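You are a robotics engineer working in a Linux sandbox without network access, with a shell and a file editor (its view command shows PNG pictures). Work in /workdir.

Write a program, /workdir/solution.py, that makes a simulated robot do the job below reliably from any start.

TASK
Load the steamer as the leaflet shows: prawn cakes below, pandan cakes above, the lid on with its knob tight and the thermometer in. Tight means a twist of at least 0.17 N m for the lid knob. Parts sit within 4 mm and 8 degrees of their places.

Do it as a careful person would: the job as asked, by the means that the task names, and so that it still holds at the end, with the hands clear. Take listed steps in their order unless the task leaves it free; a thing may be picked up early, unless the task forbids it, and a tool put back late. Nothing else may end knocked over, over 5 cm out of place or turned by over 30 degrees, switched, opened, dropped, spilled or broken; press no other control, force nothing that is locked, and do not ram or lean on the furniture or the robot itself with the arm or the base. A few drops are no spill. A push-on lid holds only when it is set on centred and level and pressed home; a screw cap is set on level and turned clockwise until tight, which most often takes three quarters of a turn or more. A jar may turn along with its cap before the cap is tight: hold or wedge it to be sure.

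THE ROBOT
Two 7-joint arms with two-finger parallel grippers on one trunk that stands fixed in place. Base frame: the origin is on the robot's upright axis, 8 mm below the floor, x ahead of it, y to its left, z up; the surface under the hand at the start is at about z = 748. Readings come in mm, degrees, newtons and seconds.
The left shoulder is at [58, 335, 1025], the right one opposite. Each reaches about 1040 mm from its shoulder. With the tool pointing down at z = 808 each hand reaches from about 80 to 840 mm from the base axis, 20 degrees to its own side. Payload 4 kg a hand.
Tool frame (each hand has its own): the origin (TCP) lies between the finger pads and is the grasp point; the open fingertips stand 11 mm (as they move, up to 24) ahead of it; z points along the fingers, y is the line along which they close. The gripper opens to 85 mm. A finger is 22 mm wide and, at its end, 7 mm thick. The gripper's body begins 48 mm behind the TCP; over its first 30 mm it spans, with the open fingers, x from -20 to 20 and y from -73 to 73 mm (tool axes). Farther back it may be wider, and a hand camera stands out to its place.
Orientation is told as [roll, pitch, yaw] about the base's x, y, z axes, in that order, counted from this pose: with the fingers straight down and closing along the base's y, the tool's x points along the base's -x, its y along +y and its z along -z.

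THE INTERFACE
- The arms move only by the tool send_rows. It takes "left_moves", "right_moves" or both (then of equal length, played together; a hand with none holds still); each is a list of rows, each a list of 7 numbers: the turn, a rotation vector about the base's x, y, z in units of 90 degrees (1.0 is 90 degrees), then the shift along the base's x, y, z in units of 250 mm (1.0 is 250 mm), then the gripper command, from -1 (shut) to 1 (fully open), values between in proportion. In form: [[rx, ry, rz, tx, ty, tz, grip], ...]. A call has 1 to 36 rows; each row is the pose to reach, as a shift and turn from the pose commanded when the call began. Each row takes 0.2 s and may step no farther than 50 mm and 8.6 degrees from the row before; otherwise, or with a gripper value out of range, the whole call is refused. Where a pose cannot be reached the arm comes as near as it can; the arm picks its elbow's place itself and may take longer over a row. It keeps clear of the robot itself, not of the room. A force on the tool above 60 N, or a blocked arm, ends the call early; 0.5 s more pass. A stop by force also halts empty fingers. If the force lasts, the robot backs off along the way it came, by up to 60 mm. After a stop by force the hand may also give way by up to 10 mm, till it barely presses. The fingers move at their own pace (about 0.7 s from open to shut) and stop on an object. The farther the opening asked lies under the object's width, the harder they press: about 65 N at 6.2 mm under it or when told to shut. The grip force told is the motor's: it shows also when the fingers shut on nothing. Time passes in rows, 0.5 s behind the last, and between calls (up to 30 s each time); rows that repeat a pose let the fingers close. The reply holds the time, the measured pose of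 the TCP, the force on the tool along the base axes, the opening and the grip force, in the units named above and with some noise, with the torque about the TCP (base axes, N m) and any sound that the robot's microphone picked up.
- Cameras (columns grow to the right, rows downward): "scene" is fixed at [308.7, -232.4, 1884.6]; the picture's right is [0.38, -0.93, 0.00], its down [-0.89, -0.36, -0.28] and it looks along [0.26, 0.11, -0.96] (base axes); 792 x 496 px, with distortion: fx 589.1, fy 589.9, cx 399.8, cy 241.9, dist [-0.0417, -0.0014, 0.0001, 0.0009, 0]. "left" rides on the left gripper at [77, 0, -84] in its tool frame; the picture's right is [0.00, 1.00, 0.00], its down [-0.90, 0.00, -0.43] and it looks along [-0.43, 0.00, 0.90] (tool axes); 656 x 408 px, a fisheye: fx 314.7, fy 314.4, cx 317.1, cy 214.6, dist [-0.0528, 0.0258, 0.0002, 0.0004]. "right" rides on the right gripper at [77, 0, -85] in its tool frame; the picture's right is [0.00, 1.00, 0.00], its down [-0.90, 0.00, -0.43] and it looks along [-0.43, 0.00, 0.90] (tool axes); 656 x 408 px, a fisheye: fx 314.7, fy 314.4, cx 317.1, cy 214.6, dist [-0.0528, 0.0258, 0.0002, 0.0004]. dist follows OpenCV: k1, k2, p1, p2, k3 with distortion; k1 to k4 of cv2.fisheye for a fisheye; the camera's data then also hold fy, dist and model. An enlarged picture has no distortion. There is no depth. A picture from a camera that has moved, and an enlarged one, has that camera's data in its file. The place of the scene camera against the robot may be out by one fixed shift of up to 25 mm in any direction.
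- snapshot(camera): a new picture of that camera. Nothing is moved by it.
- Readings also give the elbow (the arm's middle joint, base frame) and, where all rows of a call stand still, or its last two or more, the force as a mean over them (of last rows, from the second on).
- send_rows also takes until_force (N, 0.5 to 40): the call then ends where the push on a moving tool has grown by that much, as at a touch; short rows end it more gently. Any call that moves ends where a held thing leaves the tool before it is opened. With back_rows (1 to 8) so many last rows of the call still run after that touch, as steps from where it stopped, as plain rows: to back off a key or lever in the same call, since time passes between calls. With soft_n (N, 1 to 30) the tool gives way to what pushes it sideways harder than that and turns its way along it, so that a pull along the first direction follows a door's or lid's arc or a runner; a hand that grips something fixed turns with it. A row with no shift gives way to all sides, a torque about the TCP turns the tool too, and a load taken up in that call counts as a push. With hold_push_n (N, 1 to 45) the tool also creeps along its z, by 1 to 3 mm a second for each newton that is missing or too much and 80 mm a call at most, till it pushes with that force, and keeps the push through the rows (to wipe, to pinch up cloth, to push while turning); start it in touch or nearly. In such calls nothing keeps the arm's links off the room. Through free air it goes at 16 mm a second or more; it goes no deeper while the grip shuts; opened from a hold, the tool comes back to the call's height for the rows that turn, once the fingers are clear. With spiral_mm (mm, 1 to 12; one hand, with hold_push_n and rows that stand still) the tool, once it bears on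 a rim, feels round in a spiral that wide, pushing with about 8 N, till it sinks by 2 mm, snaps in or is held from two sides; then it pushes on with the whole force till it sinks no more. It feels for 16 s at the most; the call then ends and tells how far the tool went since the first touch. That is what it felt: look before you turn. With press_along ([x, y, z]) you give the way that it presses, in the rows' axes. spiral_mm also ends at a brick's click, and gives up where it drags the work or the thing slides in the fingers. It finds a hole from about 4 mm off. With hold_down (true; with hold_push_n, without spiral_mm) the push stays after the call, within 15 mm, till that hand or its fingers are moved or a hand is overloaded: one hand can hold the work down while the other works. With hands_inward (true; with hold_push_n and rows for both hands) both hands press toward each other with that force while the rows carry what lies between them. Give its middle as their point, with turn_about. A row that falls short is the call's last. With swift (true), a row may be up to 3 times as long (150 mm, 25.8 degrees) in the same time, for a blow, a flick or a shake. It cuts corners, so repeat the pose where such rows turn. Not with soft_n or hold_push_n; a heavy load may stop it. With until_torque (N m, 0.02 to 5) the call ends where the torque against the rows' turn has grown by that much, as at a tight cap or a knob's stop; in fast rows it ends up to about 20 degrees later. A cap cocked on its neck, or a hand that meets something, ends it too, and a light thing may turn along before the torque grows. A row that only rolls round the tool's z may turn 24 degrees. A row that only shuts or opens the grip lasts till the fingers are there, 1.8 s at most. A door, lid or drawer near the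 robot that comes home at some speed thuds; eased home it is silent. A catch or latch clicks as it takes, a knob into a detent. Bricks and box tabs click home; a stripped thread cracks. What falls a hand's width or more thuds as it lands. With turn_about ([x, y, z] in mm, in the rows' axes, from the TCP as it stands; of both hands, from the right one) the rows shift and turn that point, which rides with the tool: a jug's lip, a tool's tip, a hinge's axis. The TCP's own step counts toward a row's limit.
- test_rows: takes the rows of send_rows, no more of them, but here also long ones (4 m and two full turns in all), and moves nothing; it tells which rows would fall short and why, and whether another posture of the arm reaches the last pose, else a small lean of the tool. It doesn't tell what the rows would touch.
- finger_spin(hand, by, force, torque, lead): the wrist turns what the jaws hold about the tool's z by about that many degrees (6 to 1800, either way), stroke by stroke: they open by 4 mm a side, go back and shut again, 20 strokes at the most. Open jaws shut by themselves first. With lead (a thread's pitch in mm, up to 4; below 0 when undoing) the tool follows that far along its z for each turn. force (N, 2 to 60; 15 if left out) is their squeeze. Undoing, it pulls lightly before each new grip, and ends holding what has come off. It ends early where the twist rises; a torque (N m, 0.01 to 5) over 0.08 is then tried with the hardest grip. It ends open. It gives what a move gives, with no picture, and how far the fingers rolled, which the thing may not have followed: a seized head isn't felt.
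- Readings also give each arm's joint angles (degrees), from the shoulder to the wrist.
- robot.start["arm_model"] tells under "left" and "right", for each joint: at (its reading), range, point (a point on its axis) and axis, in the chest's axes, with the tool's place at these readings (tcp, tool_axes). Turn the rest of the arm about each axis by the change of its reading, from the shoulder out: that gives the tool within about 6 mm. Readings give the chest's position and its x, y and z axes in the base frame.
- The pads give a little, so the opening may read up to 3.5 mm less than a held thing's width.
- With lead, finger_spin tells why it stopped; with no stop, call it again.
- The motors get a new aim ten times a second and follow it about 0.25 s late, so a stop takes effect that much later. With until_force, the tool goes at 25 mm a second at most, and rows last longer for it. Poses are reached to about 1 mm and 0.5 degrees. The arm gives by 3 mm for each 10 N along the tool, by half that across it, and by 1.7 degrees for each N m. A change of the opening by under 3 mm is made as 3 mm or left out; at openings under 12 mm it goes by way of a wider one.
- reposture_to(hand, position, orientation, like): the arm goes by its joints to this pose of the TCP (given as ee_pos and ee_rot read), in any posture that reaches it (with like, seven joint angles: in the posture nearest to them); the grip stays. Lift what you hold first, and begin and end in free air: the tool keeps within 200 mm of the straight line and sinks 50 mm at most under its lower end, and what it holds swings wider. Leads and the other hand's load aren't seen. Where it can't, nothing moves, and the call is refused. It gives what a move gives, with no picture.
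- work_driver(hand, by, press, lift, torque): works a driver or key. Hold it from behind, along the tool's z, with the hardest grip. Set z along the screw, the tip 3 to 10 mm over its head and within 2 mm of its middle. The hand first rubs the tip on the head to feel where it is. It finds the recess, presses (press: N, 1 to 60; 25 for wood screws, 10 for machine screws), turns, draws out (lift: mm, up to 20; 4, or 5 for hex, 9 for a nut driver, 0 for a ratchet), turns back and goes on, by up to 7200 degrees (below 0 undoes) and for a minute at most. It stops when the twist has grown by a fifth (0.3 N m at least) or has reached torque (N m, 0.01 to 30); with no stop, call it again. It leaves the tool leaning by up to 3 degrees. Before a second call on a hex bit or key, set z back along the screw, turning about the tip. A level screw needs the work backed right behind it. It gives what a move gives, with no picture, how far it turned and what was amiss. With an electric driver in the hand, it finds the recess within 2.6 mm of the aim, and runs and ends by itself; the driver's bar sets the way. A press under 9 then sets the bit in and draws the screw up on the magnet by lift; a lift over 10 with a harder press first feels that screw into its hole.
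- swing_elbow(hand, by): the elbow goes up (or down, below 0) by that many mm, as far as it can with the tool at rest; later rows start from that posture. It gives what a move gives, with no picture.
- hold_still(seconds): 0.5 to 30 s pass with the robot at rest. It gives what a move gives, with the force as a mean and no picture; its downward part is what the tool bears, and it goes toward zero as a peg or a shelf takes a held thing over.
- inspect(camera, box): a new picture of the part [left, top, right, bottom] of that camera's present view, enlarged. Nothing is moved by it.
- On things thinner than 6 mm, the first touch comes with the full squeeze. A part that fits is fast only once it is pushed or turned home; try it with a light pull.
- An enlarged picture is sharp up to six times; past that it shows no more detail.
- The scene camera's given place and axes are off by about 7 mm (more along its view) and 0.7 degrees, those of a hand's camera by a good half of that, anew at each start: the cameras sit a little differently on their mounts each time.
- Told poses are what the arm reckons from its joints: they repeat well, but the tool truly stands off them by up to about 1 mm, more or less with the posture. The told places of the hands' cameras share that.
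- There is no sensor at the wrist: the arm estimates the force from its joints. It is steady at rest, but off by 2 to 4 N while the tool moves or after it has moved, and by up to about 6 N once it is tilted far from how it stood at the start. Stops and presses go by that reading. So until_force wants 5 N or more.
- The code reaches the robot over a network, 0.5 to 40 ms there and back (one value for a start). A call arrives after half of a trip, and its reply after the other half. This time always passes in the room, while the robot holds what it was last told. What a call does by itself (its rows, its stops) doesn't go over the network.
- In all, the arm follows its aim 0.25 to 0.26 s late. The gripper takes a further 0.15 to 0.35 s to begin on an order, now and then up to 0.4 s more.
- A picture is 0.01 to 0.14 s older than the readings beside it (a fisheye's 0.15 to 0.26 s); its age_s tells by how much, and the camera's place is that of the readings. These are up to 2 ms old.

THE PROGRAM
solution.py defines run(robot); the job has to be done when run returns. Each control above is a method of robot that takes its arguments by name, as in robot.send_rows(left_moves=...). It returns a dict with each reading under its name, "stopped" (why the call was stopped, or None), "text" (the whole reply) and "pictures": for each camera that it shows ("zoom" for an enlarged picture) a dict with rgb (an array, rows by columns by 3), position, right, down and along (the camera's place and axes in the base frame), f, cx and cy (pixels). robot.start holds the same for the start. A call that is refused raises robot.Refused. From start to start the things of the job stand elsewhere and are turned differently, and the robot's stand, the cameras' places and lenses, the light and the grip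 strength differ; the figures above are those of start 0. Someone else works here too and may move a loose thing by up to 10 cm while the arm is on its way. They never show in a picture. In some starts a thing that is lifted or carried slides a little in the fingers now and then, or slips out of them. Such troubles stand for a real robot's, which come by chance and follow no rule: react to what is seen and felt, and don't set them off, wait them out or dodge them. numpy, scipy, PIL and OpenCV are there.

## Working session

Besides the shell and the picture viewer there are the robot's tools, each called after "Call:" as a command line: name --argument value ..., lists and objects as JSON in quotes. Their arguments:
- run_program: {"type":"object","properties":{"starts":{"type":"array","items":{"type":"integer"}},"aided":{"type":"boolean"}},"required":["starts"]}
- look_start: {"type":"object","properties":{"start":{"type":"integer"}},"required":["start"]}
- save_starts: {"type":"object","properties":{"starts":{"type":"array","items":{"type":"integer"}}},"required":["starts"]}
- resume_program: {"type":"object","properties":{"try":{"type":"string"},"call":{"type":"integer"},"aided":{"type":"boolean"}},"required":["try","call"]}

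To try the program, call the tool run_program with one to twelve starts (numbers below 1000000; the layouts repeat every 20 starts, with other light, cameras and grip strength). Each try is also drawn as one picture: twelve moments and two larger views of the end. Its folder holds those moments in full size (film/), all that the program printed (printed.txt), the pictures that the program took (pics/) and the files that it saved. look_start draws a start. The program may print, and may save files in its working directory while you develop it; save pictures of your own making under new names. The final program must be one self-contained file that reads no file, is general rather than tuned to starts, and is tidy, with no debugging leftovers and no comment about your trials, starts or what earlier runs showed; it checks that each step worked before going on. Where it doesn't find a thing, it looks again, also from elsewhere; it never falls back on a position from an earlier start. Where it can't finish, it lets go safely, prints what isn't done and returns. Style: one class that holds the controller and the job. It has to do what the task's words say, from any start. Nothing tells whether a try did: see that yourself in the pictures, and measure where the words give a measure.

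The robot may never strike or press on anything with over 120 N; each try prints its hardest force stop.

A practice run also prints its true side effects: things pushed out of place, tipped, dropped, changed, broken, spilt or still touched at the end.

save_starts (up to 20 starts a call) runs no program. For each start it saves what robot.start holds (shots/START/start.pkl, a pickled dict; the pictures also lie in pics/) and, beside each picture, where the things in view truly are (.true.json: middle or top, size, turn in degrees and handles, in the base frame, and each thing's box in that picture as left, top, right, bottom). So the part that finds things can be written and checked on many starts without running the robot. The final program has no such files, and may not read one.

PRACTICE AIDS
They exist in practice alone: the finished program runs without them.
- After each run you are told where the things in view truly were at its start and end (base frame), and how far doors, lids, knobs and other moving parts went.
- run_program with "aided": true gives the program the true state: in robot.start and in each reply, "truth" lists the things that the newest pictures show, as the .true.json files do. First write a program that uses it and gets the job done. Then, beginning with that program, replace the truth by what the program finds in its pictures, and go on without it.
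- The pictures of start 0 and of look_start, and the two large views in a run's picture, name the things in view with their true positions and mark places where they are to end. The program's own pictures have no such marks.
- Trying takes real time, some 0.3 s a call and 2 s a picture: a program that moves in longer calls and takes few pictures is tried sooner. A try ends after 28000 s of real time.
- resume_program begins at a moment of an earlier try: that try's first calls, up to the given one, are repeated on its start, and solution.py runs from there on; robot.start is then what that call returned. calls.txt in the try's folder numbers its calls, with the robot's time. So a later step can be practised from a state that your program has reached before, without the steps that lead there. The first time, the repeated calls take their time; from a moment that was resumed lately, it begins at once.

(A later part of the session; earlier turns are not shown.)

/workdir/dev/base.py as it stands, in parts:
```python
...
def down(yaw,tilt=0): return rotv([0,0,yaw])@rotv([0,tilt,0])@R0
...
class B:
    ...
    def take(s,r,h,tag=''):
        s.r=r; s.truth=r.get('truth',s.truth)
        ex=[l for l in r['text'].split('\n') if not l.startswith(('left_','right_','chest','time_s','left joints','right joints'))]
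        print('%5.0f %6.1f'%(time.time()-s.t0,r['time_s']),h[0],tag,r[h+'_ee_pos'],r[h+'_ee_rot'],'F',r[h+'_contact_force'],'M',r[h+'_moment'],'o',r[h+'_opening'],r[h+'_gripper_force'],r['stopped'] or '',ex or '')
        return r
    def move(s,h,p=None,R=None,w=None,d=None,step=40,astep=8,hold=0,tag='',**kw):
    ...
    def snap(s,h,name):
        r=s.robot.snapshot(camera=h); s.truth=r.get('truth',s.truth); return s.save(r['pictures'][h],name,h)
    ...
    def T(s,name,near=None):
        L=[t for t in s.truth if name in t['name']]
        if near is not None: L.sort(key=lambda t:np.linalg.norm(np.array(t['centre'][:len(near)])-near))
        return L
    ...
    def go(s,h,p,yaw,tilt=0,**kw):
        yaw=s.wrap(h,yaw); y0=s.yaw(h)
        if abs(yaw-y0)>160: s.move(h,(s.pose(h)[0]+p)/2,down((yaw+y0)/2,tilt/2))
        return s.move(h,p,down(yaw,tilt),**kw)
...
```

```bash
cd /workdir/runs/008*; grep -A1 "turn" printed.txt | grep -v '^--' | sed "s/\.0\([],)]\)/\1/g; s/(' pot', //; s/[()',]//g" | cut -c1-170
```

```text
   19  274.5 r turn [565.9 -28.6 917.1] [-0.1 0 90] F [-2.5 -1.9 6.1] M [0.11 -0.28 0.16] o 34.3 88.8  
     -111.4 [[565 -29 774] -85 tier [567 -29 827] -85  lid [566 -28 868] -86 knob [566 -28 898] -159]
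   59  294.2 r turn [568.1 -27.5 916.6] [-0.1 -0.4 45.2] F [-1.2 0.5 24.4] M [-0.07 -0.22 0.09] o 34.3 86.4  
     -165.4 [[565 -29 774] -85 tier [567 -28 827] -85  lid [568 -28 868] -86 knob [568 -28 897] -68]
    return s.movehpdownyawtilt**kw
           ~~~~~~^^^^^^^^^^^^^^^^^^^^^^^^^
    return s.takes.robot.send_rows**{h+_moves:rows}**kwhtag
                  ~~~~~~~~~~~~~~~~~^^^^^^^^^^^^^^^^^^^^^^^^^^
    return self._answer
           ~~~~~~~~~~~~^^
```

```bash
cd /workdir; cat > dev/e4.py <<'EOF'
def run(robot):
    b=B(robot); h='right'; b.g[h]=-1
    def sh(): print('    ',b.r['right_joint angles'],[(t['name'][-4:],t['centre'],t['yaw']) for t in b.truth if 'cake' not in t['name'] and 'pot' not in t['name'] and abs(t['centre'][1]+29)<20])
    def turn(a,rate,tag='turn',**kw):
        n=int(round(abs(a)/rate)); r=b.take(robot.send_rows(right_moves=[[0,0,-(i+1)*a/n/90,0,0,0,b.g[h]] for i in range(n)],**kw),h,tag); sh(); return r
    def push(f,n=8): b.take(robot.send_rows(right_moves=[[0,0,0,0,0,0,b.g[h]]]*n,hold_push_n=f),h,'push')
    b.move(h,d=-Z*16,step=1,until_force=6); sh()
    push(8); turn(72,8,hold_push_n=8)
    for k in range(12):
        b.move(h,d=Z*0.3*b.r['right_contact_force'][2]); b.move(h,w=50); turn(-180,10,'back'); b.move(h,w=0); push(20)
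        if k<6: turn(180,10,hold_push_n=20)
        else:
            r=turn(180,5,hold_push_n=20,until_torque=0.4)
            if r['stopped']: break
    for j in range(12):
        turn(3,1,hold_push_n=20 if j<6 else 45)
EOF
cat dev/base.py dev/e4.py > solution.py
```

```text
(no output)
```

Call:
resume_program --try "runs/006_start4" --call 172 --aided true

```text
start 4: the program ran to its end; ended at 411 s after 63 calls; force stops 0; side effects: steam lid is still touched; steam knob is still touched; picture: runs/009_start4/film.png
truly, at the start (base frame, mm): steamer pot middle [565.0, -29.0, 774.0], turned -85.0 degrees; steamer tier middle [619.0, 203.0, 759.0], turned -89.0 degrees; prawn rice cake middle [545.0, 348.0, 749.0], turned 143.0 degrees; prawn rice cake middle [389.0, 277.0, 749.0], turned 83.0 degrees; prawn rice cake middle [431.0, 384.0, 749.0], turned 76.0 degrees; prawn rice cake middle [462.0, 304.0, 749.0], turned -83.0 degrees; prawn rice cake middle [662.0, 376.0, 749.0], turned 111.0 degrees; steamer tier middle [626.0, -254.0, 759.0], turned -87.0 degrees; pandan rice cake middle [392.0, 143.0, 749.0], turned -56.0 degrees; pandan rice cake middle [379.0, 11.0, 749.0], turned 103.0 degrees; pandan rice cake middle [460.0, 223.0, 749.0], turned -88.0 degrees; pandan rice cake middle [384.0, -138.0, 749.0], turned 106.0 degrees; pandan rice cake middle [405.0, -233.0, 749.0], turned -103.0 degrees; steamer lid middle [485.0, -501.0, 762.0], turned 176.0 degrees; thermometer middle [496.0, -205.0, 757.0], turned -65.0 degrees; lid knob middle [643.0, -396.0, 748.0], turned -69.0 degrees
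truly, at the end (base frame, mm): steamer pot middle [566.0, -30.0, 774.0], turned -87.0 degrees; steamer tier middle [629.0, 159.0, 759.0], turned -89.0 degrees; prawn rice cake middle [612.0, 209.0, 757.0], turned 143.0 degrees; prawn rice cake middle [614.0, 108.0, 757.0], turned 83.0 degrees; prawn rice cake middle [673.0, 129.0, 757.0], turned 76.0 degrees; prawn rice cake middle [576.0, 158.0, 757.0], turned -83.0 degrees; prawn rice cake middle [670.0, 190.0, 757.0], turned 111.0 degrees; steamer tier middle [568.0, -29.0, 827.0], turned 109.0 degrees; steamer lid middle [569.0, -29.0, 868.0], turned -132.0 degrees; thermometer middle [496.0, -205.0, 757.0], turned -65.0 degrees; lid knob middle [569.0, -29.0, 896.0], turned -11.0 degrees; steamer leaflet middle [855.0, 29.0, 869.0], turned -94.0 degrees
 0.42, 0.17] o 35.3 92.1  
     [22.4, 47.3, -17.7, 66.1, 14.0, 68.0, 42.7] [('tier', [568.0, -30.0, 827.0], 110.0), (' lid', [569.0, -30.0, 868.0], -130.0), ('knob', [569.0, -30.0, 896.0], 13.0)]
  508  402.9 r turn [570.4, -23.8, 889.1] [0.4, 0.4, -100.4] F [-2.9, -1.5, 19.9] M [-0.04, -0.2, -0.02] o 35.3 92.2  
     [22.7, 47.2, -17.1, 66.1, 13.4, 67.9, 40.2] [('tier', [568.0, -30.0, 827.0], 110.0), (' lid', [569.0, -30.0, 868.0], -131.0), ('knob', [569.0, -30.0, 896.0], 10.0)]
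  513  404.0 r turn [570.5, -23.9, 889.2] [0.4, 0.4, -103.6] F [-0.8, -1.7, 20.1] M [0.05, -0.1, 0.12] o 35.3 91.8  
     [23.0, 47.1, -16.2, 66.2, 12.8, 67.8, 37.4] [('tier', [568.0, -30.0, 827.0], 110.0), (' lid', [569.0, -30.0, 868.0], -131.0), ('knob', [569.0, -30.0, 896.0], 7.0)]
  517  405.2 r turn [571.1, -23.6, 889.0] [0.6, 0.5, -106.4] F [-7.5, -5.0, 40.7] M [-0.14, 0.45, 0.01] o 35.5 91.6  
     [23.4, 47.1, -15.5, 66.0, 12.3, 67.8, 34.9] [('tier', [568.0, -30.0, 827.0], 110.0), (' lid', [569.0, -30.0, 868.0], -132.0), ('knob', [569.0, -30.0, 896.0], 4.0)]
  522  406.3 r turn [571.5, -23.6, 888.8] [0.7, 0.5, -109.6] F [-6.9, -5.7, 45.3] M [-0.12, 0.25, 0.07] o 36.0 91.0  
     [23.9, 47.0, -14.6, 66.1, 11.8, 67.5, 32.0] [('tier', [568.0, -30.0, 827.0], 110.0), (' lid', [569.0, -30.0, 868.0], -132.0), ('knob', [569.0, -30.0, 896.0], 1.0)]
  526  407.4 r turn [571.9, -23.7, 888.7] [1.0, 0.6, -112.5] F [-5.9, -4.7, 43.0] M [-0.24, 0.26, 0.24] o 36.5 90.4  
     [24.3, 46.8, -13.8, 66.3, 11.4, 67.1, 29.3] [('tier', [568.0, -30.0, 827.0], 110.0), (' lid', [569.0, -30.0, 868.0], -132.0), ('knob', [569.0, -30.0, 896.0], -2.0)]
  531  408.8 r turn [572.3, -23.8, 888.5] [1.1, 0.7, -115.6] F [-5.4, -5.6, 45.1] M [-0.39, 0.26, -0.06] o 36.7 89.8  
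     [24.7, 46.6, -13.0, 66.6, 10.9, 66.7, 26.5] [('tier', [568.0, -30.0, 827.0], 110.0), (' lid', [569.0, -30.0, 868.0], -132.0), ('knob', [569.0, -30.0, 896.0], -5.0)]
  537  409.9 r turn [572.6, -23.5, 888.1] [1.3, 0.8, -118.2] F [-8.2, -5.1, 45.9] M [-0.34, -0.23, 0.23] o 37.2 90.2  
     [25.1, 46.5, -12.3, 66.7, 10.5, 66.6, 24.1] [('tier', [568.0, -29.0, 827.0], 109.0), (' lid', [569.0, -29.0, 868.0], -132.0), ('knob', [569.0, -29.0, 896.0], -8.0)]
  543  411.0 r turn [572.9, -23.3, 888.1] [1.2, 0.8, -121.2] F [-6.7, -5.3, 43.4] M [-0.08, 0.05, 0.19] o 36.7 89.8  
     [25.5, 46.5, -11.5, 66.6, 9.9, 66.6, 21.5] [('tier', [568.0, -29.0, 827.0], 109.0), (' lid', [569.0, -29.0, 868.0], -132.0), ('knob', [569.0, -29.0, 896.0], -11.0)]
```

```bash
cd /workdir/runs/009*; grep -A1 "turn\|back" printed.txt | grep -v '^--' | sed "s/\.0\([],)]\)/\1/g; s/(' pot', //; s/[()',]//g" | cut -c1-150
```

```text
   18  274.0 r turn [566.1 -28.3 917.1] [-0.1 0 107.7] F [-0.5 -3.2 8.6] M [0.36 -0.03 0.18] o 34.3 88.7  
     [38.2 44 15.4 65.6 -11.2 71.6 -95.7] [tier [567 -29 827] -85  lid [566 -27 868] -86 knob [566 -27 898] -141]
   24  280.0 r back [565.2 -28.8 914.5] [0.1 0 -72.2] F [-1.3 -0.5 1.7] M [0.15 -0.32 0.1] o 49.9 0.1  
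     [18.3 46.7 -26.7 64.9 20.1 72.6 64.3] [tier [567 -29 827] -85  lid [565 -28 868] -86 knob [565 -28 898] -141]
   47  289.4 r turn [567.8 -27.7 914.9] [-0.1 0.2 107.8] F [-1.3 -2 25] M [0.02 0.39 0.04] o 34.3 86.8  
     [38.9 44.6 17 65.1 -12.3 71.9 -95] [tier [567 -29 827] -85  lid [568 -28 868] -87 knob [568 -28 898] 39]
   54  295.8 r back [565.4 -29.1 907.3] [0 -0.1 -72.2] F [-3.3 -1.4 0.4] M [0.29 -0.39 -0.09] o 49.9 0.1  
     [18.7 47 -25.6 65.4 19.5 71.7 64.6] [tier [567 -29 827] -85  lid [567 -29 868] -87 knob [567 -29 898] 39]
   75  304.5 r turn [566.8 -28.1 907.5] [0 0.3 107.8] F [-3.7 -3 22.9] M [0.12 -0.14 -0.17] o 34.1 94.3  
     [39.5 45.1 18.2 65.9 -13.2 71 -94.2] [tier [567 -29 827] -85  lid [567 -27 868] -87 knob [567 -27 897] -142]
   82  310.9 r back [565.4 -28.7 900.7] [-0.1 0 -72.2] F [-1.1 -1.2 1.2] M [0.39 -0.32 -0.02] o 49.7 0.1  
     [18.9 47.3 -25 65.9 19.1 70.8 64.9] [tier [567 -29 827] -85  lid [566 -28 868] -87 knob [566 -28 897] -142]
  112  319.6 r turn [567.9 -27.5 900] [-0.2 0.2 108] F [0.8 -1.2 20.5] M [-0.19 0.61 -0.01] o 34.1 93.6  
     [40 45.5 19 66.7 -14.1 69.9 -93.5] [tier [567 -28 827] -85  lid [568 -28 868] -88 knob [568 -28 897] 39]
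  119  326.0 r back [565.5 -28.6 892.5] [0.1 0 -72.1] F [-2.1 0.9 1.5] M [-0.16 -0.34 0.04] o 50.4 0.0  
     [19 47.6 -24.5 66.7 19.1 69.4 64.8] [tier [567 -28 827] -85  lid [567 -28 868] -88 knob [567 -28 897] 39]
  145  334.9 r turn [567.2 -27.6 891.7] [-0.5 0.3 107.8] F [-1.3 -0.2 21.2] M [-0.24 0.02 0.05] o 34.3 93.4  
     [40.6 45.8 19.8 67.9 -14.7 68.3 -93.3] [tier [567 -28 827] -85  lid [567 -27 868] -88 knob [567 -27 896] -142]
  174  341.4 r back [565.1 -28.1 887.3] [0 0 -72] F [-2.4 1.3 3.8] M [-0.1 -0.15 -0.13] o 50.4 0.2  
     [19.2 47.9 -24.2 67.1 19.1 68.7 64.8] [tier [566 -32 827] -67  lid [567 -34 868] -31 knob [567 -34 896] -85]
  228  350.6 r turn [567.7 -30.3 889.6] [-0.1 0.2 108.3] F [-3 -3.2 21.8] M [-0.2 0.04 0.11] o 33.1 93.4  
     [40.2 46 19.8 67.9 -14.9 68.4 -92.4] [tier [566 -28 827] 170  lid [566 -25 868] -173 knob [566 -25 896] 93]
  261  357.3 r back [564.5 -26.6 887.1] [0 0 -72.1] F [-3.3 1.7 9.2] M [0.13 -0.3 0.01] o 49.9 1.3  
     [19.4 48 -24.1 67 18.9 68.8 64.7] [tier [567 -31 827] -145  lid [568 -33 868] -90 knob [568 -33 896] 175]
  320  367.0 r turn [568 -30.7 888.9] [-0.1 0.3 108.3] F [-0.3 -4.5 19] M [-0.25 0.15 0.17] o 36.0 91.4  
     [40.3 46.1 20 67.8 -15.1 68.5 -92.2] [tier [566 -25 827] 92  lid [566 -24 868] 134 knob [566 -24 896] -4]
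  350  373.7 r back [564.5 -25.4 887.3] [0.1 0.3 -72.4] F [-4.2 4 9] M [-0.11 -0.31 0] o 49.9 1.8  
     [19.4 47.9 -24 67.1 18.6 68.5 64.6] [tier [567 -32 827] 132  lid [567 -34 868] -108 knob [567 -34 896] 113]
  422  385.5 r turn [567.3 -30.4 889.4] [0 0.3 108.2] F [-1.8 -5.5 20.2] M [0.18 0.07 0.3] o 34.3 93.4  
     [40.4 46.1 20.1 67.8 -15.1 68.6 -92.3] [tier [565 -25 827] 59  lid [565 -23 868] 130 knob [565 -23 896] -68]
  451  391.9 r back [564.7 -25.4 887.1] [0.1 0.4 -72.1] F [-2.3 2.2 8] M [-0.01 0 -0.03] o 49.9 2.0  
     [19.3 47.9 -24 67 18.6 68.5 65] [tier [566 -31 827] 112  lid [567 -33 868] -121 knob [567 -33 896] 41]
  478  397.2 r turn [567.7 -25.7 889.1] [0.3 0.2 -85.7] F [-0.8 -0.1 0.2] M [0.02 -0.21 0.02] o 35.5 91.7 stopped in row 4 right hand: the torque grew
     [20.9 47.4 -20.6 66.6 16.2 68.4 53] [tier [567 -31 827] 111  lid [568 -32 868] -127 knob [568 -32 896] 25]
  483  398.4 r turn [569.4 -24.3 889] [0.3 0.2 -88.7] F [-3.7 -1.4 19] M [-0.16 0.07 0.03] o 35.5 92.4  
     [21.4 47.6 -19.9 66 15.6 68.5 50.5] [tier [568 -30 827] 110  lid [569 -31 868] -128 knob [569 -31 896] 22]
  490  399.5 r turn [569.8 -23.9 889] [0.4 0.3 -91.4] F [-1.8 -2.6 18.2] M [0.25 -0.13 -0.02] o 35.3 91.5  
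     [21.7 47.5 -19.2 66 15.1 68.3 48] [tier [568 -30 827] 110  lid [569 -30 868] -129 knob [569 -30 896] 19]
  497  400.6 r turn [570.1 -23.6 889.1] [0.4 0.3 -94.6] F [-3.9 -0.8 20.6] M [0.01 -0.27 0.09] o 35.3 91.9  
     [22.1 47.4 -18.4 66 14.5 68.2 45.2] [tier [568 -30 827] 110  lid [569 -30 868] -129 knob [569 -30 896] 16]
  503  401.8 r turn [570.4 -23.6 889.1] [0.5 0.4 -97.5] F [-2 0.6 21.7] M [-0.41 0.42 0.17] o 35.3 92.1  
     [22.4 47.3 -17.7 66.1 14 68 42.7] [tier [568 -30 827] 110  lid [569 -30 868] -130 knob [569 -30 896] 13]
  508  402.9 r turn [570.4 -23.8 889.1] [0.4 0.4 -100.4] F [-2.9 -1.5 19.9] M [-0.04 -0.2 -0.02] o 35.3 92.2  
     [22.7 47.2 -17.1 66.1 13.4 67.9 40.2] [tier [568 -30 827] 110  lid [569 -30 868] -131 knob [569 -30 896] 10]
  513  404.0 r turn [570.5 -23.9 889.2] [0.4 0.4 -103.6] F [-0.8 -1.7 20.1] M [0.05 -0.1 0.12] o 35.3 91.8  
     [23 47.1 -16.2 66.2 12.8 67.8 37.4] [tier [568 -30 827] 110  lid [569 -30 868] -131 knob [569 -30 896] 7]
  517  405.2 r turn [571.1 -23.6 889] [0.6 0.5 -106.4] F [-7.5 -5 40.7] M [-0.14 0.45 0.01] o 35.5 91.6  
     [23.4 47.1 -15.5 66 12.3 67.8 34.9] [tier [568 -30 827] 110  lid [569 -30 868] -132 knob [569 -30 896] 4]
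  522  406.3 r turn [571.5 -23.6 888.8] [0.7 0.5 -109.6] F [-6.9 -5.7 45.3] M [-0.12 0.25 0.07] o 36.0 91.0  
     [23.9 47 -14.6 66.1 11.8 67.5 32] [tier [568 -30 827] 110  lid [569 -30 868] -132 knob [569 -30 896] 1]
  526  407.4 r turn [571.9 -23.7 888.7] [1 0.6 -112.5] F [-5.9 -4.7 43] M [-0.24 0.26 0.24] o 36.5 90.4  
     [24.3 46.8 -13.8 66.3 11.4 67.1 29.3] [tier [568 -30 827] 110  lid [569 -30 868] -132 knob [569 -30 896] -2]
  531  408.8 r turn [572.3 -23.8 888.5] [1.1 0.7 -115.6] F [-5.4 -5.6 45.1] M [-0.39 0.26 -0.06] o 36.7 89.8  
     [24.7 46.6 -13 66.6 10.9 66.7 26.5] [tier [568 -30 827] 110  lid [569 -30 868] -132 knob [569 -30 896] -5]
  537  409.9 r turn [572.6 -23.5 888.1] [1.3 0.8 -118.2] F [-8.2 -5.1 45.9] M [-0.34 -0.23 0.23] o 37.2 90.2  
     [25.1 46.5 -12.3 66.7 10.5 66.6 24.1] [tier [568 -29 827] 109  lid [569 -29 868] -132 knob [569 -29 896] -8]
  543  411.0 r turn [572.9 -23.3 888.1] [1.2 0.8 -121.2] F [-6.7 -5.3 43.4] M [-0.08 0.05 0.19] o 36.7 89.8  
     [25.5 46.5 -11.5 66.6 9.9 66.6 21.5] [tier [568 -29 827] 109  lid [569 -29 868] -132 knob [569 -29 896] -11]
```

```bash
cd /workdir/runs/009*; grep -v "^     " printed.txt | sed -n 1,18p | cut -c1-260
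```

```text
    7  269.5 r  [565.6, -28.7, 917.3] [-0.1, -0.1, 179.8] F [-1.9, 0.6, 2.3] M [-0.27, -0.36, 0.02] o 34.3 88.9 stopped in row 15 (right hand): the force on the tool changed by as much as was asked; the commanded pose now lies on the row's line, as far along a
   11  271.6 r push [566.0, -28.5, 917.3] [-0.1, 0.0, 179.8] F [-2.8, 0.0, 7.7] M [-0.32, -0.27, 0.03] o 34.3 88.6  
   18  274.0 r turn [566.1, -28.3, 917.1] [-0.1, 0.0, 107.7] F [-0.5, -3.2, 8.6] M [0.36, -0.03, 0.18] o 34.3 88.7  
   20  274.7 r  [565.4, -28.7, 917.1] [-0.1, 0.0, 107.6] F [-1.2, -2.1, 4.7] M [0.2, -0.22, 0.15] o 34.3 88.8  
   21  275.9 r  [565.0, -28.7, 914.8] [-0.1, 0.0, 107.6] F [-1.4, -2.1, -0.3] M [0.26, -0.49, 0.08] o 49.9 0.0  
   24  280.0 r back [565.2, -28.8, 914.5] [0.1, 0.0, -72.2] F [-1.3, -0.5, 1.7] M [0.15, -0.32, 0.1] o 49.9 0.1  
   27  282.0 r  [564.8, -28.6, 915.2] [0.1, 0.0, -72.2] F [-0.2, 0.1, 0.9] M [0.08, -0.18, -0.06] o 34.3 86.1  
   33  284.2 r push [566.4, -27.7, 915.2] [0.2, 0.1, -72.2] F [-2.3, -1.4, 18.3] M [0.12, -0.12, -0.1] o 34.3 87.0  
   47  289.4 r turn [567.8, -27.7, 914.9] [-0.1, 0.2, 107.8] F [-1.3, -2.0, 25.0] M [0.02, 0.39, 0.04] o 34.3 86.8  
   49  290.1 r  [566.4, -28.8, 915.0] [-0.1, 0.1, 107.7] F [0.0, -0.4, 7.2] M [0.03, 0.16, 0.03] o 34.3 86.6  
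   52  291.7 r  [566.5, -28.8, 914.9] [0.0, 0.2, 107.7] F [-1.0, -0.1, -0.9] M [0.09, -0.23, 0.03] o 49.9 0.0  
   54  295.8 r back [565.4, -29.1, 907.3] [0.0, -0.1, -72.2] F [-3.3, -1.4, 0.4] M [0.29, -0.39, -0.09] o 49.9 0.1  
   56  297.1 r  [565.5, -29.1, 907.9] [0.0, -0.1, -72.2] F [-2.2, -0.4, 0.7] M [0.23, -0.36, -0.05] o 34.1 93.9  
   61  299.3 r push [567.1, -27.5, 908.0] [0.1, 0.0, -72.2] F [-2.0, -3.7, 21.0] M [0.33, 0.21, -0.01] o 34.1 94.1  
   75  304.5 r turn [566.8, -28.1, 907.5] [0.0, 0.3, 107.8] F [-3.7, -3.0, 22.9] M [0.12, -0.14, -0.17] o 34.1 94.3  
   77  305.2 r  [566.1, -28.3, 907.4] [0.0, 0.2, 107.9] F [2.0, -1.2, 11.3] M [0.17, 0.43, -0.14] o 34.1 93.7  
   80  306.8 r  [565.9, -28.4, 907.4] [0.1, 0.3, 107.8] F [-0.8, -0.1, 0.6] M [0.11, -0.03, 0.04] o 49.7 0.3  
   82  310.9 r back [565.4, -28.7, 900.7] [-0.1, 0.0, -72.2] F [-1.1, -1.2, 1.2] M [0.39, -0.32, -0.02] o 49.7 0.1  
```

```bash
cd /workdir; cat > dev/e4.py <<'EOF'
def run(robot):
    b=B(robot); h='right'; b.g[h]=-1
    r=robot.test_rows(right_moves=[[0,0,0,0,0,0.2,1],[0,0,1.9,0,0,0.2,1],[0,0,2.9,0,0,0.2,1]]); print({k:v for k,v in r.items() if k!='truth'})
    r=robot.test_rows(right_moves=[[0,0,0,0,0,0.2,1]]); print({k:v for k,v in r.items() if k!='truth'})
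    r=robot.test_rows(right_moves=[[0,0,0,2,0,0.2,1]]); print({k:v for k,v in r.items() if k!='truth'})
    def sh(): print('    ',[(t['name'][-4:],t['centre'],t['yaw']) for t in b.truth if 'cake' not in t['name'] and 'pot' not in t['name'] and abs(t['centre'][1]+29)<20])
    def rel(a=0,dz=0,n=1,hold=0,w=None,tag='',**kw):
        if w is not None: b.g[h]=w/42.5-1
        rows=[[0,0,-(i+1)*a/n/90,0,0,dz*(i+1)/n/250,b.g[h]] for i in range(n)]
        return b.take(robot.send_rows(right_moves=rows+rows[-1:]*hold,**kw),h,tag)
    rel(dz=-16,n=16,until_force=6); sh()
    rel(dz=-2,hold=3); rel(72,-.2,8,tag='turn'); sh(); rel(dz=2,hold=2)
    for k in range(9):
        rel(w=48); rel(-180,0,18,tag='back'); rel(w=0); rel(dz=-6,n=2,hold=2,tag='push')
        if k<6: rel(180,-.5,15,tag='turn'); sh()
        else:
            r=rel(180,-.5,36,until_torque=0.35,tag='turn'); sh()
            if r['stopped']: break
        rel(dz=6,n=2,hold=2,tag='unload')
    for j in range(14):
        if j==7: rel(dz=-6,n=2)
        rel(3,0,3,tag='turn'); sh()
EOF
cat dev/base.py dev/e4.py > solution.py
```

```text
(no output)
```

Call:
resume_program --try "runs/006_start4" --call 172 --aided true

```text
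start 4: the program ran to its end; ended at 423 s after 76 calls; force stops 0; side effects: steam knob is still touched; picture: runs/010_start4/film.png
truly, at the start (base frame, mm): steamer pot middle [565.0, -29.0, 774.0], turned -85.0 degrees; steamer tier middle [619.0, 203.0, 759.0], turned -89.0 degrees; prawn rice cake middle [545.0, 348.0, 749.0], turned 143.0 degrees; prawn rice cake middle [389.0, 277.0, 749.0], turned 83.0 degrees; prawn rice cake middle [431.0, 384.0, 749.0], turned 76.0 degrees; prawn rice cake middle [462.0, 304.0, 749.0], turned -83.0 degrees; prawn rice cake middle [662.0, 376.0, 749.0], turned 111.0 degrees; steamer tier middle [626.0, -254.0, 759.0], turned -87.0 degrees; pandan rice cake middle [392.0, 143.0, 749.0], turned -56.0 degrees; pandan rice cake middle [379.0, 11.0, 749.0], turned 103.0 degrees; pandan rice cake middle [460.0, 223.0, 749.0], turned -88.0 degrees; pandan rice cake middle [384.0, -138.0, 749.0], turned 106.0 degrees; pandan rice cake middle [405.0, -233.0, 749.0], turned -103.0 degrees; steamer lid middle [485.0, -501.0, 762.0], turned 176.0 degrees; thermometer middle [496.0, -205.0, 757.0], turned -65.0 degrees; lid knob middle [643.0, -396.0, 748.0], turned -69.0 degrees
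truly, at the end (base frame, mm): steamer pot middle [565.0, -29.0, 774.0], turned -85.0 degrees; steamer tier middle [629.0, 159.0, 759.0], turned -89.0 degrees; prawn rice cake middle [612.0, 209.0, 757.0], turned 143.0 degrees; prawn rice cake middle [614.0, 108.0, 757.0], turned 83.0 degrees; prawn rice cake middle [673.0, 129.0, 757.0], turned 76.0 degrees; prawn rice cake middle [576.0, 158.0, 757.0], turned -83.0 degrees; prawn rice cake middle [670.0, 190.0, 757.0], turned 111.0 degrees; steamer tier middle [566.0, -29.0, 827.0], turned -87.0 degrees; steamer lid middle [565.0, -30.0, 868.0], turned -25.0 degrees; thermometer middle [496.0, -205.0, 757.0], turned -65.0 degrees; lid knob middle [565.0, -30.0, 894.0], turned -3.0 degrees; steamer leaflet middle [855.0, 29.0, 869.0], turned -94.0 degrees
3 r turn [564.5, -28.9, 913.2] [0.0, 0.1, 93.0] F [-2.1, -1.2, 1.3] M [0.14, -0.5, 0.17] o 34.3 87.0  
     [('tier', [566.0, -29.0, 827.0], -87.0), (' lid', [565.0, -30.0, 868.0], 0.0), ('knob', [565.0, -30.0, 894.0], 24.0)]
  302  413.5 r turn [565.0, -28.8, 913.2] [0.0, 0.1, 90.0] F [-0.3, -2.0, 1.7] M [0.3, -0.15, -0.05] o 34.3 87.3  
     [('tier', [566.0, -29.0, 827.0], -87.0), (' lid', [565.0, -30.0, 868.0], -3.0), ('knob', [565.0, -30.0, 894.0], 21.0)]
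  305  414.6 r turn [565.1, -28.6, 913.2] [0.0, 0.1, 87.0] F [-2.9, -1.7, 3.4] M [0.35, -0.64, -0.09] o 34.3 87.2  
     [('tier', [566.0, -29.0, 827.0], -87.0), (' lid', [565.0, -30.0, 868.0], -6.0), ('knob', [565.0, -30.0, 894.0], 18.0)]
  308  415.5 r  [565.2, -28.5, 913.2] [0.0, 0.1, 86.9] F [-4.0, -2.3, 10.9] M [0.24, -0.47, -0.09] o 34.3 87.4  
  311  416.7 r turn [565.8, -28.4, 913.2] [0.0, 0.0, 84.1] F [-3.7, -0.4, 11.5] M [-0.12, -0.49, 0.13] o 34.3 87.2  
     [('tier', [566.0, -29.0, 827.0], -87.0), (' lid', [566.0, -30.0, 868.0], -8.0), ('knob', [566.0, -30.0, 894.0], 15.0)]
  315  417.8 r turn [566.2, -28.8, 913.2] [0.0, 0.0, 80.8] F [0.4, -1.9, 13.4] M [0.21, 0.02, 0.19] o 34.3 87.1  
     [('tier', [566.0, -29.0, 827.0], -87.0), (' lid', [566.0, -30.0, 868.0], -11.0), ('knob', [566.0, -30.0, 894.0], 12.0)]
  318  418.9 r turn [565.6, -28.4, 913.2] [0.0, 0.0, 78.0] F [-3.4, -1.4, 11.5] M [0.01, -0.31, 0.17] o 34.3 86.6  
     [('tier', [566.0, -29.0, 827.0], -87.0), (' lid', [565.0, -30.0, 868.0], -14.0), ('knob', [565.0, -30.0, 894.0], 9.0)]
  321  420.1 r turn [565.9, -28.6, 913.2] [0.0, 0.0, 74.8] F [-1.1, -2.3, 9.1] M [0.32, -0.19, 0.05] o 34.3 87.0  
     [('tier', [566.0, -29.0, 827.0], -87.0), (' lid', [566.0, -30.0, 868.0], -17.0), ('knob', [566.0, -30.0, 894.0], 6.0)]
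  324  421.2 r turn [565.7, -28.4, 913.2] [0.0, 0.0, 72.0] F [-2.3, -1.5, 11.2] M [-0.02, -0.33, -0.02] o 34.3 87.4  
     [('tier', [566.0, -29.0, 827.0], -87.0), (' lid', [565.0, -30.0, 868.0], -20.0), ('knob', [565.0, -30.0, 894.0], 3.0)]
  327  422.3 r turn [565.9, -28.5, 913.2] [0.0, -0.1, 68.8] F [-1.4, 1.9, 10.8] M [-0.35, -0.1, 0.16] o 34.3 87.4  
     [('tier', [566.0, -29.0, 827.0], -87.0), (' lid', [565.0, -30.0, 868.0], -23.0), ('knob', [565.0, -30.0, 894.0], 0.0)]
  331  423.4 r turn [565.8, -28.7, 913.2] [0.0, -0.1, 66.2] F [-1.8, -1.4, 9.6] M [0.17, -0.28, 0.29] o 34.3 87.7  
     [('tier', [566.0, -29.0, 827.0], -87.0), (' lid', [565.0, -30.0, 868.0], -25.0), ('knob', [565.0, -30.0, 894.0], -3.0)]
```

```bash
cd /workdir/runs/010*; head -3 printed.txt; tail -n +4 printed.txt | sed "s/\.0\([],)]\)/\1/g; s/(' pot', //; s/[()',]//g" | cut -c1-130 | head -62
```

```text
{'stopped': None, 'text': 'right hand would fall short: row 3 (row 3: joint 6, 7 at its end (1 is at the shoulder); short by 2.0 mm and 16.0 degrees; another posture of the arm reaches the last pose)', 'right hand would fall short': 'row 3 (row 3: joint 6, 7 at its end (1 is at the shoulder); short by 2.0 mm and 16.0 degrees; another posture of the arm reaches the last pose)', 'pictures': {}}
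{'stopped': None, 'text': 'every row is in reach', 'every row is in reach': '', 'pictures': {}}
{'stopped': None, 'text': 'right hand would fall short: row 1 (row 1: joint 4 at its end (1 is at the shoulder); short by 374.0 mm and 0.0 degrees; no clear posture reaches the last pose from here)', 'right hand would fall short': 'row 1 (row 1: joint 4 at its end (1 is at the shoulder); short by 374.0 mm and 0.0 degrees; no clear posture reaches the last pose from here)', 'pictures': {}}
    7  269.7 r  [565.7 -28.4 917.3] [-0.1 0 179.8] F [-0.3 1 1.7] M [-0.21 -0.25 0.09] o 34.3 88.9 stopped in row 16 right hand: t
     [tier [567 -29 827] -85  lid [565 -28 868] -85 knob [565 -28 898] -69]
   10  271.1 r  [565.7 -28.3 917.3] [-0.1 0 179.8] F [-1 0.6 4.4] M [-0.23 -0.22 0.09] o 34.3 88.6  
   15  273.2 r turn [565.6 -28.6 917.1] [-0.1 0 107.9] F [1.1 0.3 2.5] M [-0.17 0.03 -0.07] o 34.3 89.1  
     [tier [567 -29 827] -85  lid [565 -28 868] -86 knob [565 -28 898] -141]
   18  274.3 r  [565.6 -28.5 917.1] [-0.1 0 107.8] F [1.6 0.8 -0.5] M [-0.12 -0.01 -0.1] o 34.3 88.9  
   19  275.5 r  [565.6 -28.5 917.1] [-0.1 0 107.8] F [1.4 0.9 -0.8] M [-0.11 -0.02 -0.11] o 48.0 0.0  
   21  279.6 r back [565.1 -29.3 917.1] [-0.1 0.1 -72.3] F [-1.9 -0.5 -0.3] M [0.32 -0.36 0.07] o 48.0 0.1  
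   23  281.1 r  [564.9 -29.2 917.3] [-0.1 0.1 -72.1] F [-0.5 -0.2 0.4] M [0.21 -0.28 0.05] o 34.3 93.7  
   26  282.5 r push [565.4 -28.8 917.3] [0 0.1 -72.1] F [-2.3 -1.2 9.1] M [0.16 -0.3 0.04] o 34.3 93.7  
   36  286.0 r turn [566.1 -28.8 916.8] [-0.1 0.2 107.9] F [1.3 1.2 8.5] M [-0.08 0.17 -0.12] o 34.3 93.4  
     [tier [566 -29 827] -85  lid [567 -30 868] -87 knob [567 -30 898] 39]
   39  287.3 r unload [564.8 -28.7 916.8] [0 0.2 107.9] F [0.5 0.3 1.3] M [0.04 -0.02 -0.05] o 34.3 93.5  
   41  288.5 r  [564.8 -28.7 916.7] [0 0.2 107.9] F [0 -0.4 -0.1] M [0.18 -0.1 -0.04] o 48.0 0.0  
   43  292.6 r back [565.5 -29.2 916.1] [0 -0.1 -71.9] F [-0.4 -1.8 -0.9] M [0.2 -0.2 0.04] o 48.0 0.1  
   46  294.4 r  [565 -29.1 916.2] [0 -0.1 -72.3] F [-1.9 -2.6 1.2] M [0.27 -0.51 0.03] o 34.3 87.2  
   49  295.8 r push [565.5 -28.7 916.1] [0.1 -0.1 -72.3] F [-2.9 -3.4 8.3] M [0.22 -0.45 -0.01] o 34.3 86.7  
   59  299.3 r turn [566.7 -28.5 915.5] [0 0 107.9] F [-0.3 -3.2 9] M [0.26 0.22 0.02] o 34.3 87.1  
     [tier [566 -29 827] -85  lid [566 -27 868] -87 knob [566 -27 897] -141]
   63  300.6 r unload [565.4 -28.8 915.6] [0 0 107.9] F [-0.1 -2.7 -1.1] M [0.32 -0.05 0.06] o 34.3 87.0  
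   66  301.8 r  [565.3 -28.8 915.6] [0 0 107.9] F [-0.5 -2.1 -1.2] M [0.35 -0.07 0.05] o 48.0 0.1  
   68  305.9 r back [564.8 -29.6 915.5] [-0.1 -0.1 -72.1] F [-1.7 -0.8 0.8] M [0.22 -0.31 -0.08] o 48.0 0.1  
   70  307.2 r  [565 -28.5 916.7] [-0.1 -0.1 -72.2] F [-3.2 -2.2 2.8] M [0.24 -0.59 -0.17] o 34.3 93.7  
   74  308.6 r push [565.6 -28 916.8] [0 -0.1 -72.2] F [-4 -2.1 10.4] M [0.05 -0.46 -0.16] o 34.3 93.6  
   85  312.1 r turn [566.3 -27.7 916.1] [-0.1 0 107.9] F [-0.5 -3.1 11.2] M [0.26 -0.08 0.16] o 34.3 93.6  
     [tier [566 -29 827] -85  lid [567 -28 868] -88 knob [567 -28 897] 39]
   89  313.4 r unload [565.4 -28.6 916.2] [-0.1 0 107.8] F [0.5 -0.5 3.3] M [0.08 -0.03 0.05] o 34.3 93.8  
   90  314.6 r  [565.2 -28.9 915.5] [0 0 107.8] F [-1.8 0.6 0.6] M [0.03 -0.52 0.15] o 48.0 0.0  
   92  318.7 r back [565.1 -29 915.2] [0.1 0.1 -72.1] F [-0.7 -0.6 -1] M [0.17 -0.31 -0.1] o 48.0 0.2  
   95  320.2 r  [565.1 -28.8 915.4] [0.1 0.1 -72.1] F [-0.7 -0.8 -0.6] M [0.21 -0.32 -0.13] o 34.3 93.3  
   98  321.5 r push [565.7 -28.3 915.4] [0.1 0.1 -72.1] F [-1 -2.8 7.2] M [0.39 -0.08 -0.06] o 34.3 93.9  
  108  325.1 r turn [566.4 -28.6 915] [0.1 0.2 107.7] F [-1.6 -2 10.3] M [-0.01 -0.08 0] o 34.3 93.7  
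     [tier [566 -29 827] -85  lid [566 -28 868] -88 knob [566 -28 896] -141]
  112  326.4 r unload [565.4 -28.5 914.8] [0.1 0.2 107.7] F [-0.7 -0.2 3.1] M [-0.13 -0.23 0.02] o 34.3 94.2  
  113  327.5 r  [565.4 -28.5 914.8] [0.1 0.2 107.7] F [-0.8 0 2.9] M [-0.12 -0.25 0.02] o 48.0 0.6  
  116  331.7 r back [565 -29.7 915.2] [-0.2 0.1 -72.1] F [-0.8 0.2 1.6] M [0.07 -0.22 0.05] o 48.0 0.0  
  119  333.5 r  [565.2 -29.2 915.1] [-0.2 0.1 -72] F [-0.1 1.6 1.2] M [0 -0.14 0] o 34.3 93.6  
  123  334.8 r push [566.1 -28.8 915] [-0.1 0.1 -72.1] F [-0.8 0.5 8.9] M [-0.03 0.07 -0.01] o 34.3 94.0  
  135  338.4 r turn [565.6 -28.6 914.5] [-0.2 0.1 107.8] F [-3.1 -1.8 6.7] M [0.13 -0.57 0.05] o 34.3 93.5  
     [tier [567 -28 827] -85  lid [566 -29 868] -90 knob [566 -29 896] 39]
  139  339.7 r unload [565 -28.8 914.5] [-0.1 0.1 107.9] F [-1.3 0.3 1] M [-0.06 -0.32 0.12] o 34.3 93.2  
  141  341.0 r  [565.1 -28.9 914.6] [-0.1 0.1 107.8] F [-1 0.1 0.6] M [-0.05 -0.34 0.13] o 48.0 0.1  
  143  345.3 r back [565 -28.8 914.7] [-0.1 -0.1 -72.3] F [-0.2 -0.6 -0.9] M [0.17 -0.18 0.16] o 48.0 0.0  
  145  346.6 r  [564.9 -28.9 914.8] [-0.1 -0.1 -72.1] F [-0.9 -0.7 0.8] M [0.19 -0.22 0.23] o 34.3 93.4  
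  148  347.9 r push [565.5 -28.4 914.7] [0 -0.1 -72.1] F [-1.9 -1.7 8.7] M [0.19 -0.12 0.18] o 34.3 93.5  
  159  351.5 r turn [566.3 -28.9 914.2] [-0.1 0 107.8] F [-1.7 -1.4 9.9] M [-0.09 0 -0.07] o 34.3 93.6  
     [tier [566 -29 827] -85  lid [566 -27 868] -90 knob [566 -27 895] -141]
  164  352.8 r unload [565.2 -29 914.4] [-0.1 0 107.8] F [-0.3 -0.5 0.8] M [-0.01 -0.26 -0.12] o 34.3 93.2  
  167  353.9 r  [565.1 -28.9 914.3] [-0.1 0 107.8] F [-0.6 -0.7 1.4] M [0.08 -0.21 -0.09] o 48.0 0.1  
  169  358.1 r back [565.2 -29.6 914] [0.2 -0.1 -72.2] F [-2.2 -1.4 1.2] M [0.26 -0.28 -0.03] o 48.0 0.0  
  173  359.9 r  [565 -29.1 914.2] [0.2 -0.1 -72.2] F [-1.1 -2.2 0] M [0.33 -0.21 0.04] o 34.3 93.8  
  177  361.2 r push [565.4 -28.8 914.2] [0.2 -0.1 -72.2] F [-2.5 -2.6 8.7] M [0.13 -0.14 0.01] o 34.3 93.6  
  202  368.9 r turn [565.5 -28.5 913.7] [0.2 0.1 108] F [-3.2 -0.8 8.1] M [0.04 -0.5 0.03] o 34.3 93.5  
     [tier [566 -28 827] -85  lid [566 -29 868] -92 knob [566 -29 895] 39]
  207  370.3 r unload [565.4 -28.5 913.7] [0.2 0.1 108] F [-2.2 -0.5 -1] M [0.09 -0.5 0.03] o 34.3 93.8  
  210  371.4 r  [565 -29.1 913.8] [0.2 0.1 108] F [-1.2 0.1 -0.8] M [0.1 -0.33 0.09] o 48.0 0.0  
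  212  375.6 r back [565.1 -28.9 913.6] [0 -0.1 -72.1] F [-0.4 -0.7 1.3] M [0.28 -0.16 -0.04] o 48.0 0.1  
  216  377.6 r  [564.9 -28.8 913.6] [-0.1 -0.1 -72.1] F [-0.1 -0.7 1.5] M [0.3 -0.13 -0.05] o 34.3 87.6  
  219  378.9 r push [565.4 -28.4 913.6] [0 -0.1 -72.1] F [-1.1 -1.6 9.1] M [0.22 0.02 -0.03] o 34.3 87.1  
  243  387.4 r turn [565.7 -28.6 913.3] [-0.1 0.1 108] F [-2.6 -1.6 10.7] M [0.22 -0.14 0.16] o 34.3 86.9  
     [tier [566 -28 827] -86  lid [565 -27 868] -168 knob [565 -27 894] -141]
  247  388.8 r unload [565.1 -28.9 913.3] [0 0.1 107.7] F [-1.9 -1.2 1.2] M [0.46 -0.4 -0.01] o 34.3 87.2  
```

```bash
cd /workdir; cat > dev/e5.py <<'EOF'
def run(robot):
    b=B(robot); h='right'; b.g[h]=-1
    def sh():
        k=b.T('knob')[0]; l=b.T('steamer lid')[0]; print('     rel',(k['yaw']-l['yaw']+180)%360-180,l['centre'],l['yaw'],k['centre'],b.r['left_contact_force'])
    def rel(a=0,dz=0,n=1,hold=0,w=None,tag='',h='right',**kw):
        if w is not None: b.g[h]=w/42.5-1
        rows=[[0,0,-(i+1)*a/n/90,0,0,dz*(i+1)/n/250,b.g[h]] for i in range(n)]
        return b.take(robot.send_rows(**{h+'_moves':rows+rows[-1:]*hold},**kw),h,tag)
    rel(dz=6,n=2); rel(w=48); rel(-225,0,23)
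    P=np.array([565,-29+65,842+20.5]); R=down(270,-50); tip=R@[10,0,23]
    b.go('left',P-tip+[0,120,60],270,-50); b.move('left',P-tip+[0,0,12],w=14); print(b.r['left_joint angles'])
    rel(dz=-20,n=10,h='left',until_force=6); rel(dz=-10,n=3,h='left'); sh(); b.snap('scene','s'); b.snap('left','l')
    rel(w=0)
    for j in range(30):
        rel(5,0,2,tag='turn'); sh()
EOF
cat dev/base.py dev/e5.py > solution.py; tail -2 runs/010*/calls.txt
```

```text
247 422.3 s send_rows
248 423.4 s send_rows
```

Call:
resume_program --try "runs/010_start4" --call 248 --aided true

```text
start 4: the program ran to its end; ended at 469 s after 40 calls; force stops 0; side effects: steam lid is still touched; steam knob is still touched; picture: runs/011_start4/film.png
truly, at the start (base frame, mm): steamer pot middle [565.0, -29.0, 774.0], turned -85.0 degrees; steamer tier middle [619.0, 203.0, 759.0], turned -89.0 degrees; prawn rice cake middle [545.0, 348.0, 749.0], turned 143.0 degrees; prawn rice cake middle [389.0, 277.0, 749.0], turned 83.0 degrees; prawn rice cake middle [431.0, 384.0, 749.0], turned 76.0 degrees; prawn rice cake middle [462.0, 304.0, 749.0], turned -83.0 degrees; prawn rice cake middle [662.0, 376.0, 749.0], turned 111.0 degrees; steamer tier middle [626.0, -254.0, 759.0], turned -87.0 degrees; pandan rice cake middle [392.0, 143.0, 749.0], turned -56.0 degrees; pandan rice cake middle [379.0, 11.0, 749.0], turned 103.0 degrees; pandan rice cake middle [460.0, 223.0, 749.0], turned -88.0 degrees; pandan rice cake middle [384.0, -138.0, 749.0], turned 106.0 degrees; pandan rice cake middle [405.0, -233.0, 749.0], turned -103.0 degrees; steamer lid middle [485.0, -501.0, 762.0], turned 176.0 degrees; thermometer middle [496.0, -205.0, 757.0], turned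 -65.0 degrees; lid knob middle [643.0, -396.0, 748.0], turned -69.0 degrees
truly, at the end (base frame, mm): steamer pot middle [560.0, -27.0, 774.0], turned -89.0 degrees; steamer tier middle [629.0, 159.0, 759.0], turned -89.0 degrees; prawn rice cake middle [612.0, 209.0, 757.0], turned 143.0 degrees; prawn rice cake middle [614.0, 108.0, 757.0], turned 83.0 degrees; prawn rice cake middle [673.0, 129.0, 757.0], turned 76.0 degrees; prawn rice cake middle [576.0, 158.0, 757.0], turned -83.0 degrees; prawn rice cake middle [670.0, 190.0, 757.0], turned 111.0 degrees; steamer tier middle [559.0, -26.0, 827.0], turned -111.0 degrees; steamer lid middle [558.0, -24.0, 868.0], turned -163.0 degrees; thermometer middle [496.0, -205.0, 757.0], turned -65.0 degrees; lid knob middle [558.0, -24.0, 894.0], turned -147.0 degrees; steamer leaflet middle [855.0, 29.0, 869.0], turned -94.0 degrees
 o 34.3 94.0  
     rel 16.0 [559.0, -27.0, 868.0] -104.0 [559.0, -27.0, 894.0] [5.7, -4.8, 14.2]
  144  458.3 r turn [560.2, -26.7, 913.2] [-0.1, -0.3, -162.8] F [-8.3, 0.7, 3.2] M [0.11, -0.27, 0.73] o 34.3 93.4  
     rel 15.0 [559.0, -27.0, 868.0] -109.0 [559.0, -27.0, 894.0] [5.7, -4.7, 14.3]
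  150  459.2 r turn [560.0, -26.3, 913.2] [-0.1, -0.4, -167.7] F [-9.9, -0.3, 3.7] M [0.18, -0.25, 0.6] o 34.3 93.6  
     rel 16.0 [559.0, -26.0, 868.0] -114.0 [559.0, -26.0, 894.0] [6.0, -4.0, 14.3]
  156  460.2 r turn [559.6, -25.8, 913.2] [-0.1, -0.4, -172.6] F [-10.1, 1.4, 2.4] M [0.17, -0.32, 0.85] o 34.3 93.3  
     rel 16.0 [558.0, -26.0, 868.0] -119.0 [558.0, -26.0, 894.0] [6.2, -4.0, 14.0]
  161  461.1 r turn [559.4, -26.1, 913.2] [-0.1, -0.4, -177.4] F [-9.9, -0.1, 3.9] M [0.39, -0.43, 0.65] o 34.3 94.1  
     rel 16.0 [558.0, -26.0, 868.0] -124.0 [558.0, -26.0, 894.0] [6.8, -5.0, 13.6]
  167  462.0 r turn [561.2, -27.4, 912.9] [0.1, -0.3, 177.0] F [-7.6, -0.3, 1.8] M [0.27, -0.12, 0.5] o 34.3 93.5  
     rel 16.0 [559.0, -27.0, 868.0] -129.0 [559.0, -27.0, 894.0] [4.8, -4.1, 14.9]
  171  463.0 r turn [559.9, -25.7, 912.8] [0.1, -0.4, 172.5] F [-10.5, 0.1, 0.7] M [0.54, -0.34, 0.82] o 34.3 93.7  
     rel 16.0 [558.0, -25.0, 868.0] -133.0 [558.0, -25.0, 894.0] [5.7, -4.8, 14.4]
  177  463.9 r turn [559.6, -25.7, 912.8] [0.1, -0.5, 167.5] F [-8.0, 1.9, 1.7] M [0.12, -0.04, 0.83] o 34.3 92.9  
     rel 16.0 [558.0, -25.0, 868.0] -138.0 [558.0, -25.0, 894.0] [6.5, -4.3, 14.3]
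  183  464.8 r turn [559.4, -25.6, 912.8] [0.1, -0.5, 162.4] F [-11.0, 0.5, 4.1] M [0.38, -0.26, 0.83] o 34.3 93.4  
     rel 16.0 [558.0, -25.0, 868.0] -143.0 [558.0, -25.0, 894.0] [6.5, -5.2, 13.9]
  189  465.8 r turn [559.6, -25.4, 912.8] [0.2, -0.6, 157.5] F [-10.5, 0.7, 2.8] M [0.07, -0.38, 0.75] o 34.1 93.4  
     rel 16.0 [558.0, -24.0, 868.0] -148.0 [558.0, -24.0, 894.0] [6.5, -5.4, 13.9]
  196  466.7 r turn [559.9, -25.9, 912.8] [0.2, -0.6, 152.2] F [-9.1, 1.6, 1.4] M [0.06, -0.17, 0.53] o 34.1 93.6  
     rel 16.0 [558.0, -25.0, 868.0] -153.0 [558.0, -25.0, 894.0] [6.9, -5.4, 13.9]
  202  467.6 r turn [559.9, -26.0, 912.8] [0.2, -0.6, 147.3] F [-8.3, 1.6, 4.2] M [0.21, -0.05, 0.75] o 34.1 93.7  
     rel 16.0 [558.0, -25.0, 868.0] -158.0 [558.0, -25.0, 894.0] [7.3, -5.3, 14.0]
  208  468.6 r turn [559.6, -25.7, 912.8] [0.3, -0.6, 142.5] F [-10.3, 0.7, 4.4] M [0.32, -0.25, 0.73] o 34.1 93.7  
     rel 16.0 [558.0, -24.0, 868.0] -163.0 [558.0, -24.0, 894.0] [6.7, -4.6, 14.2]
```

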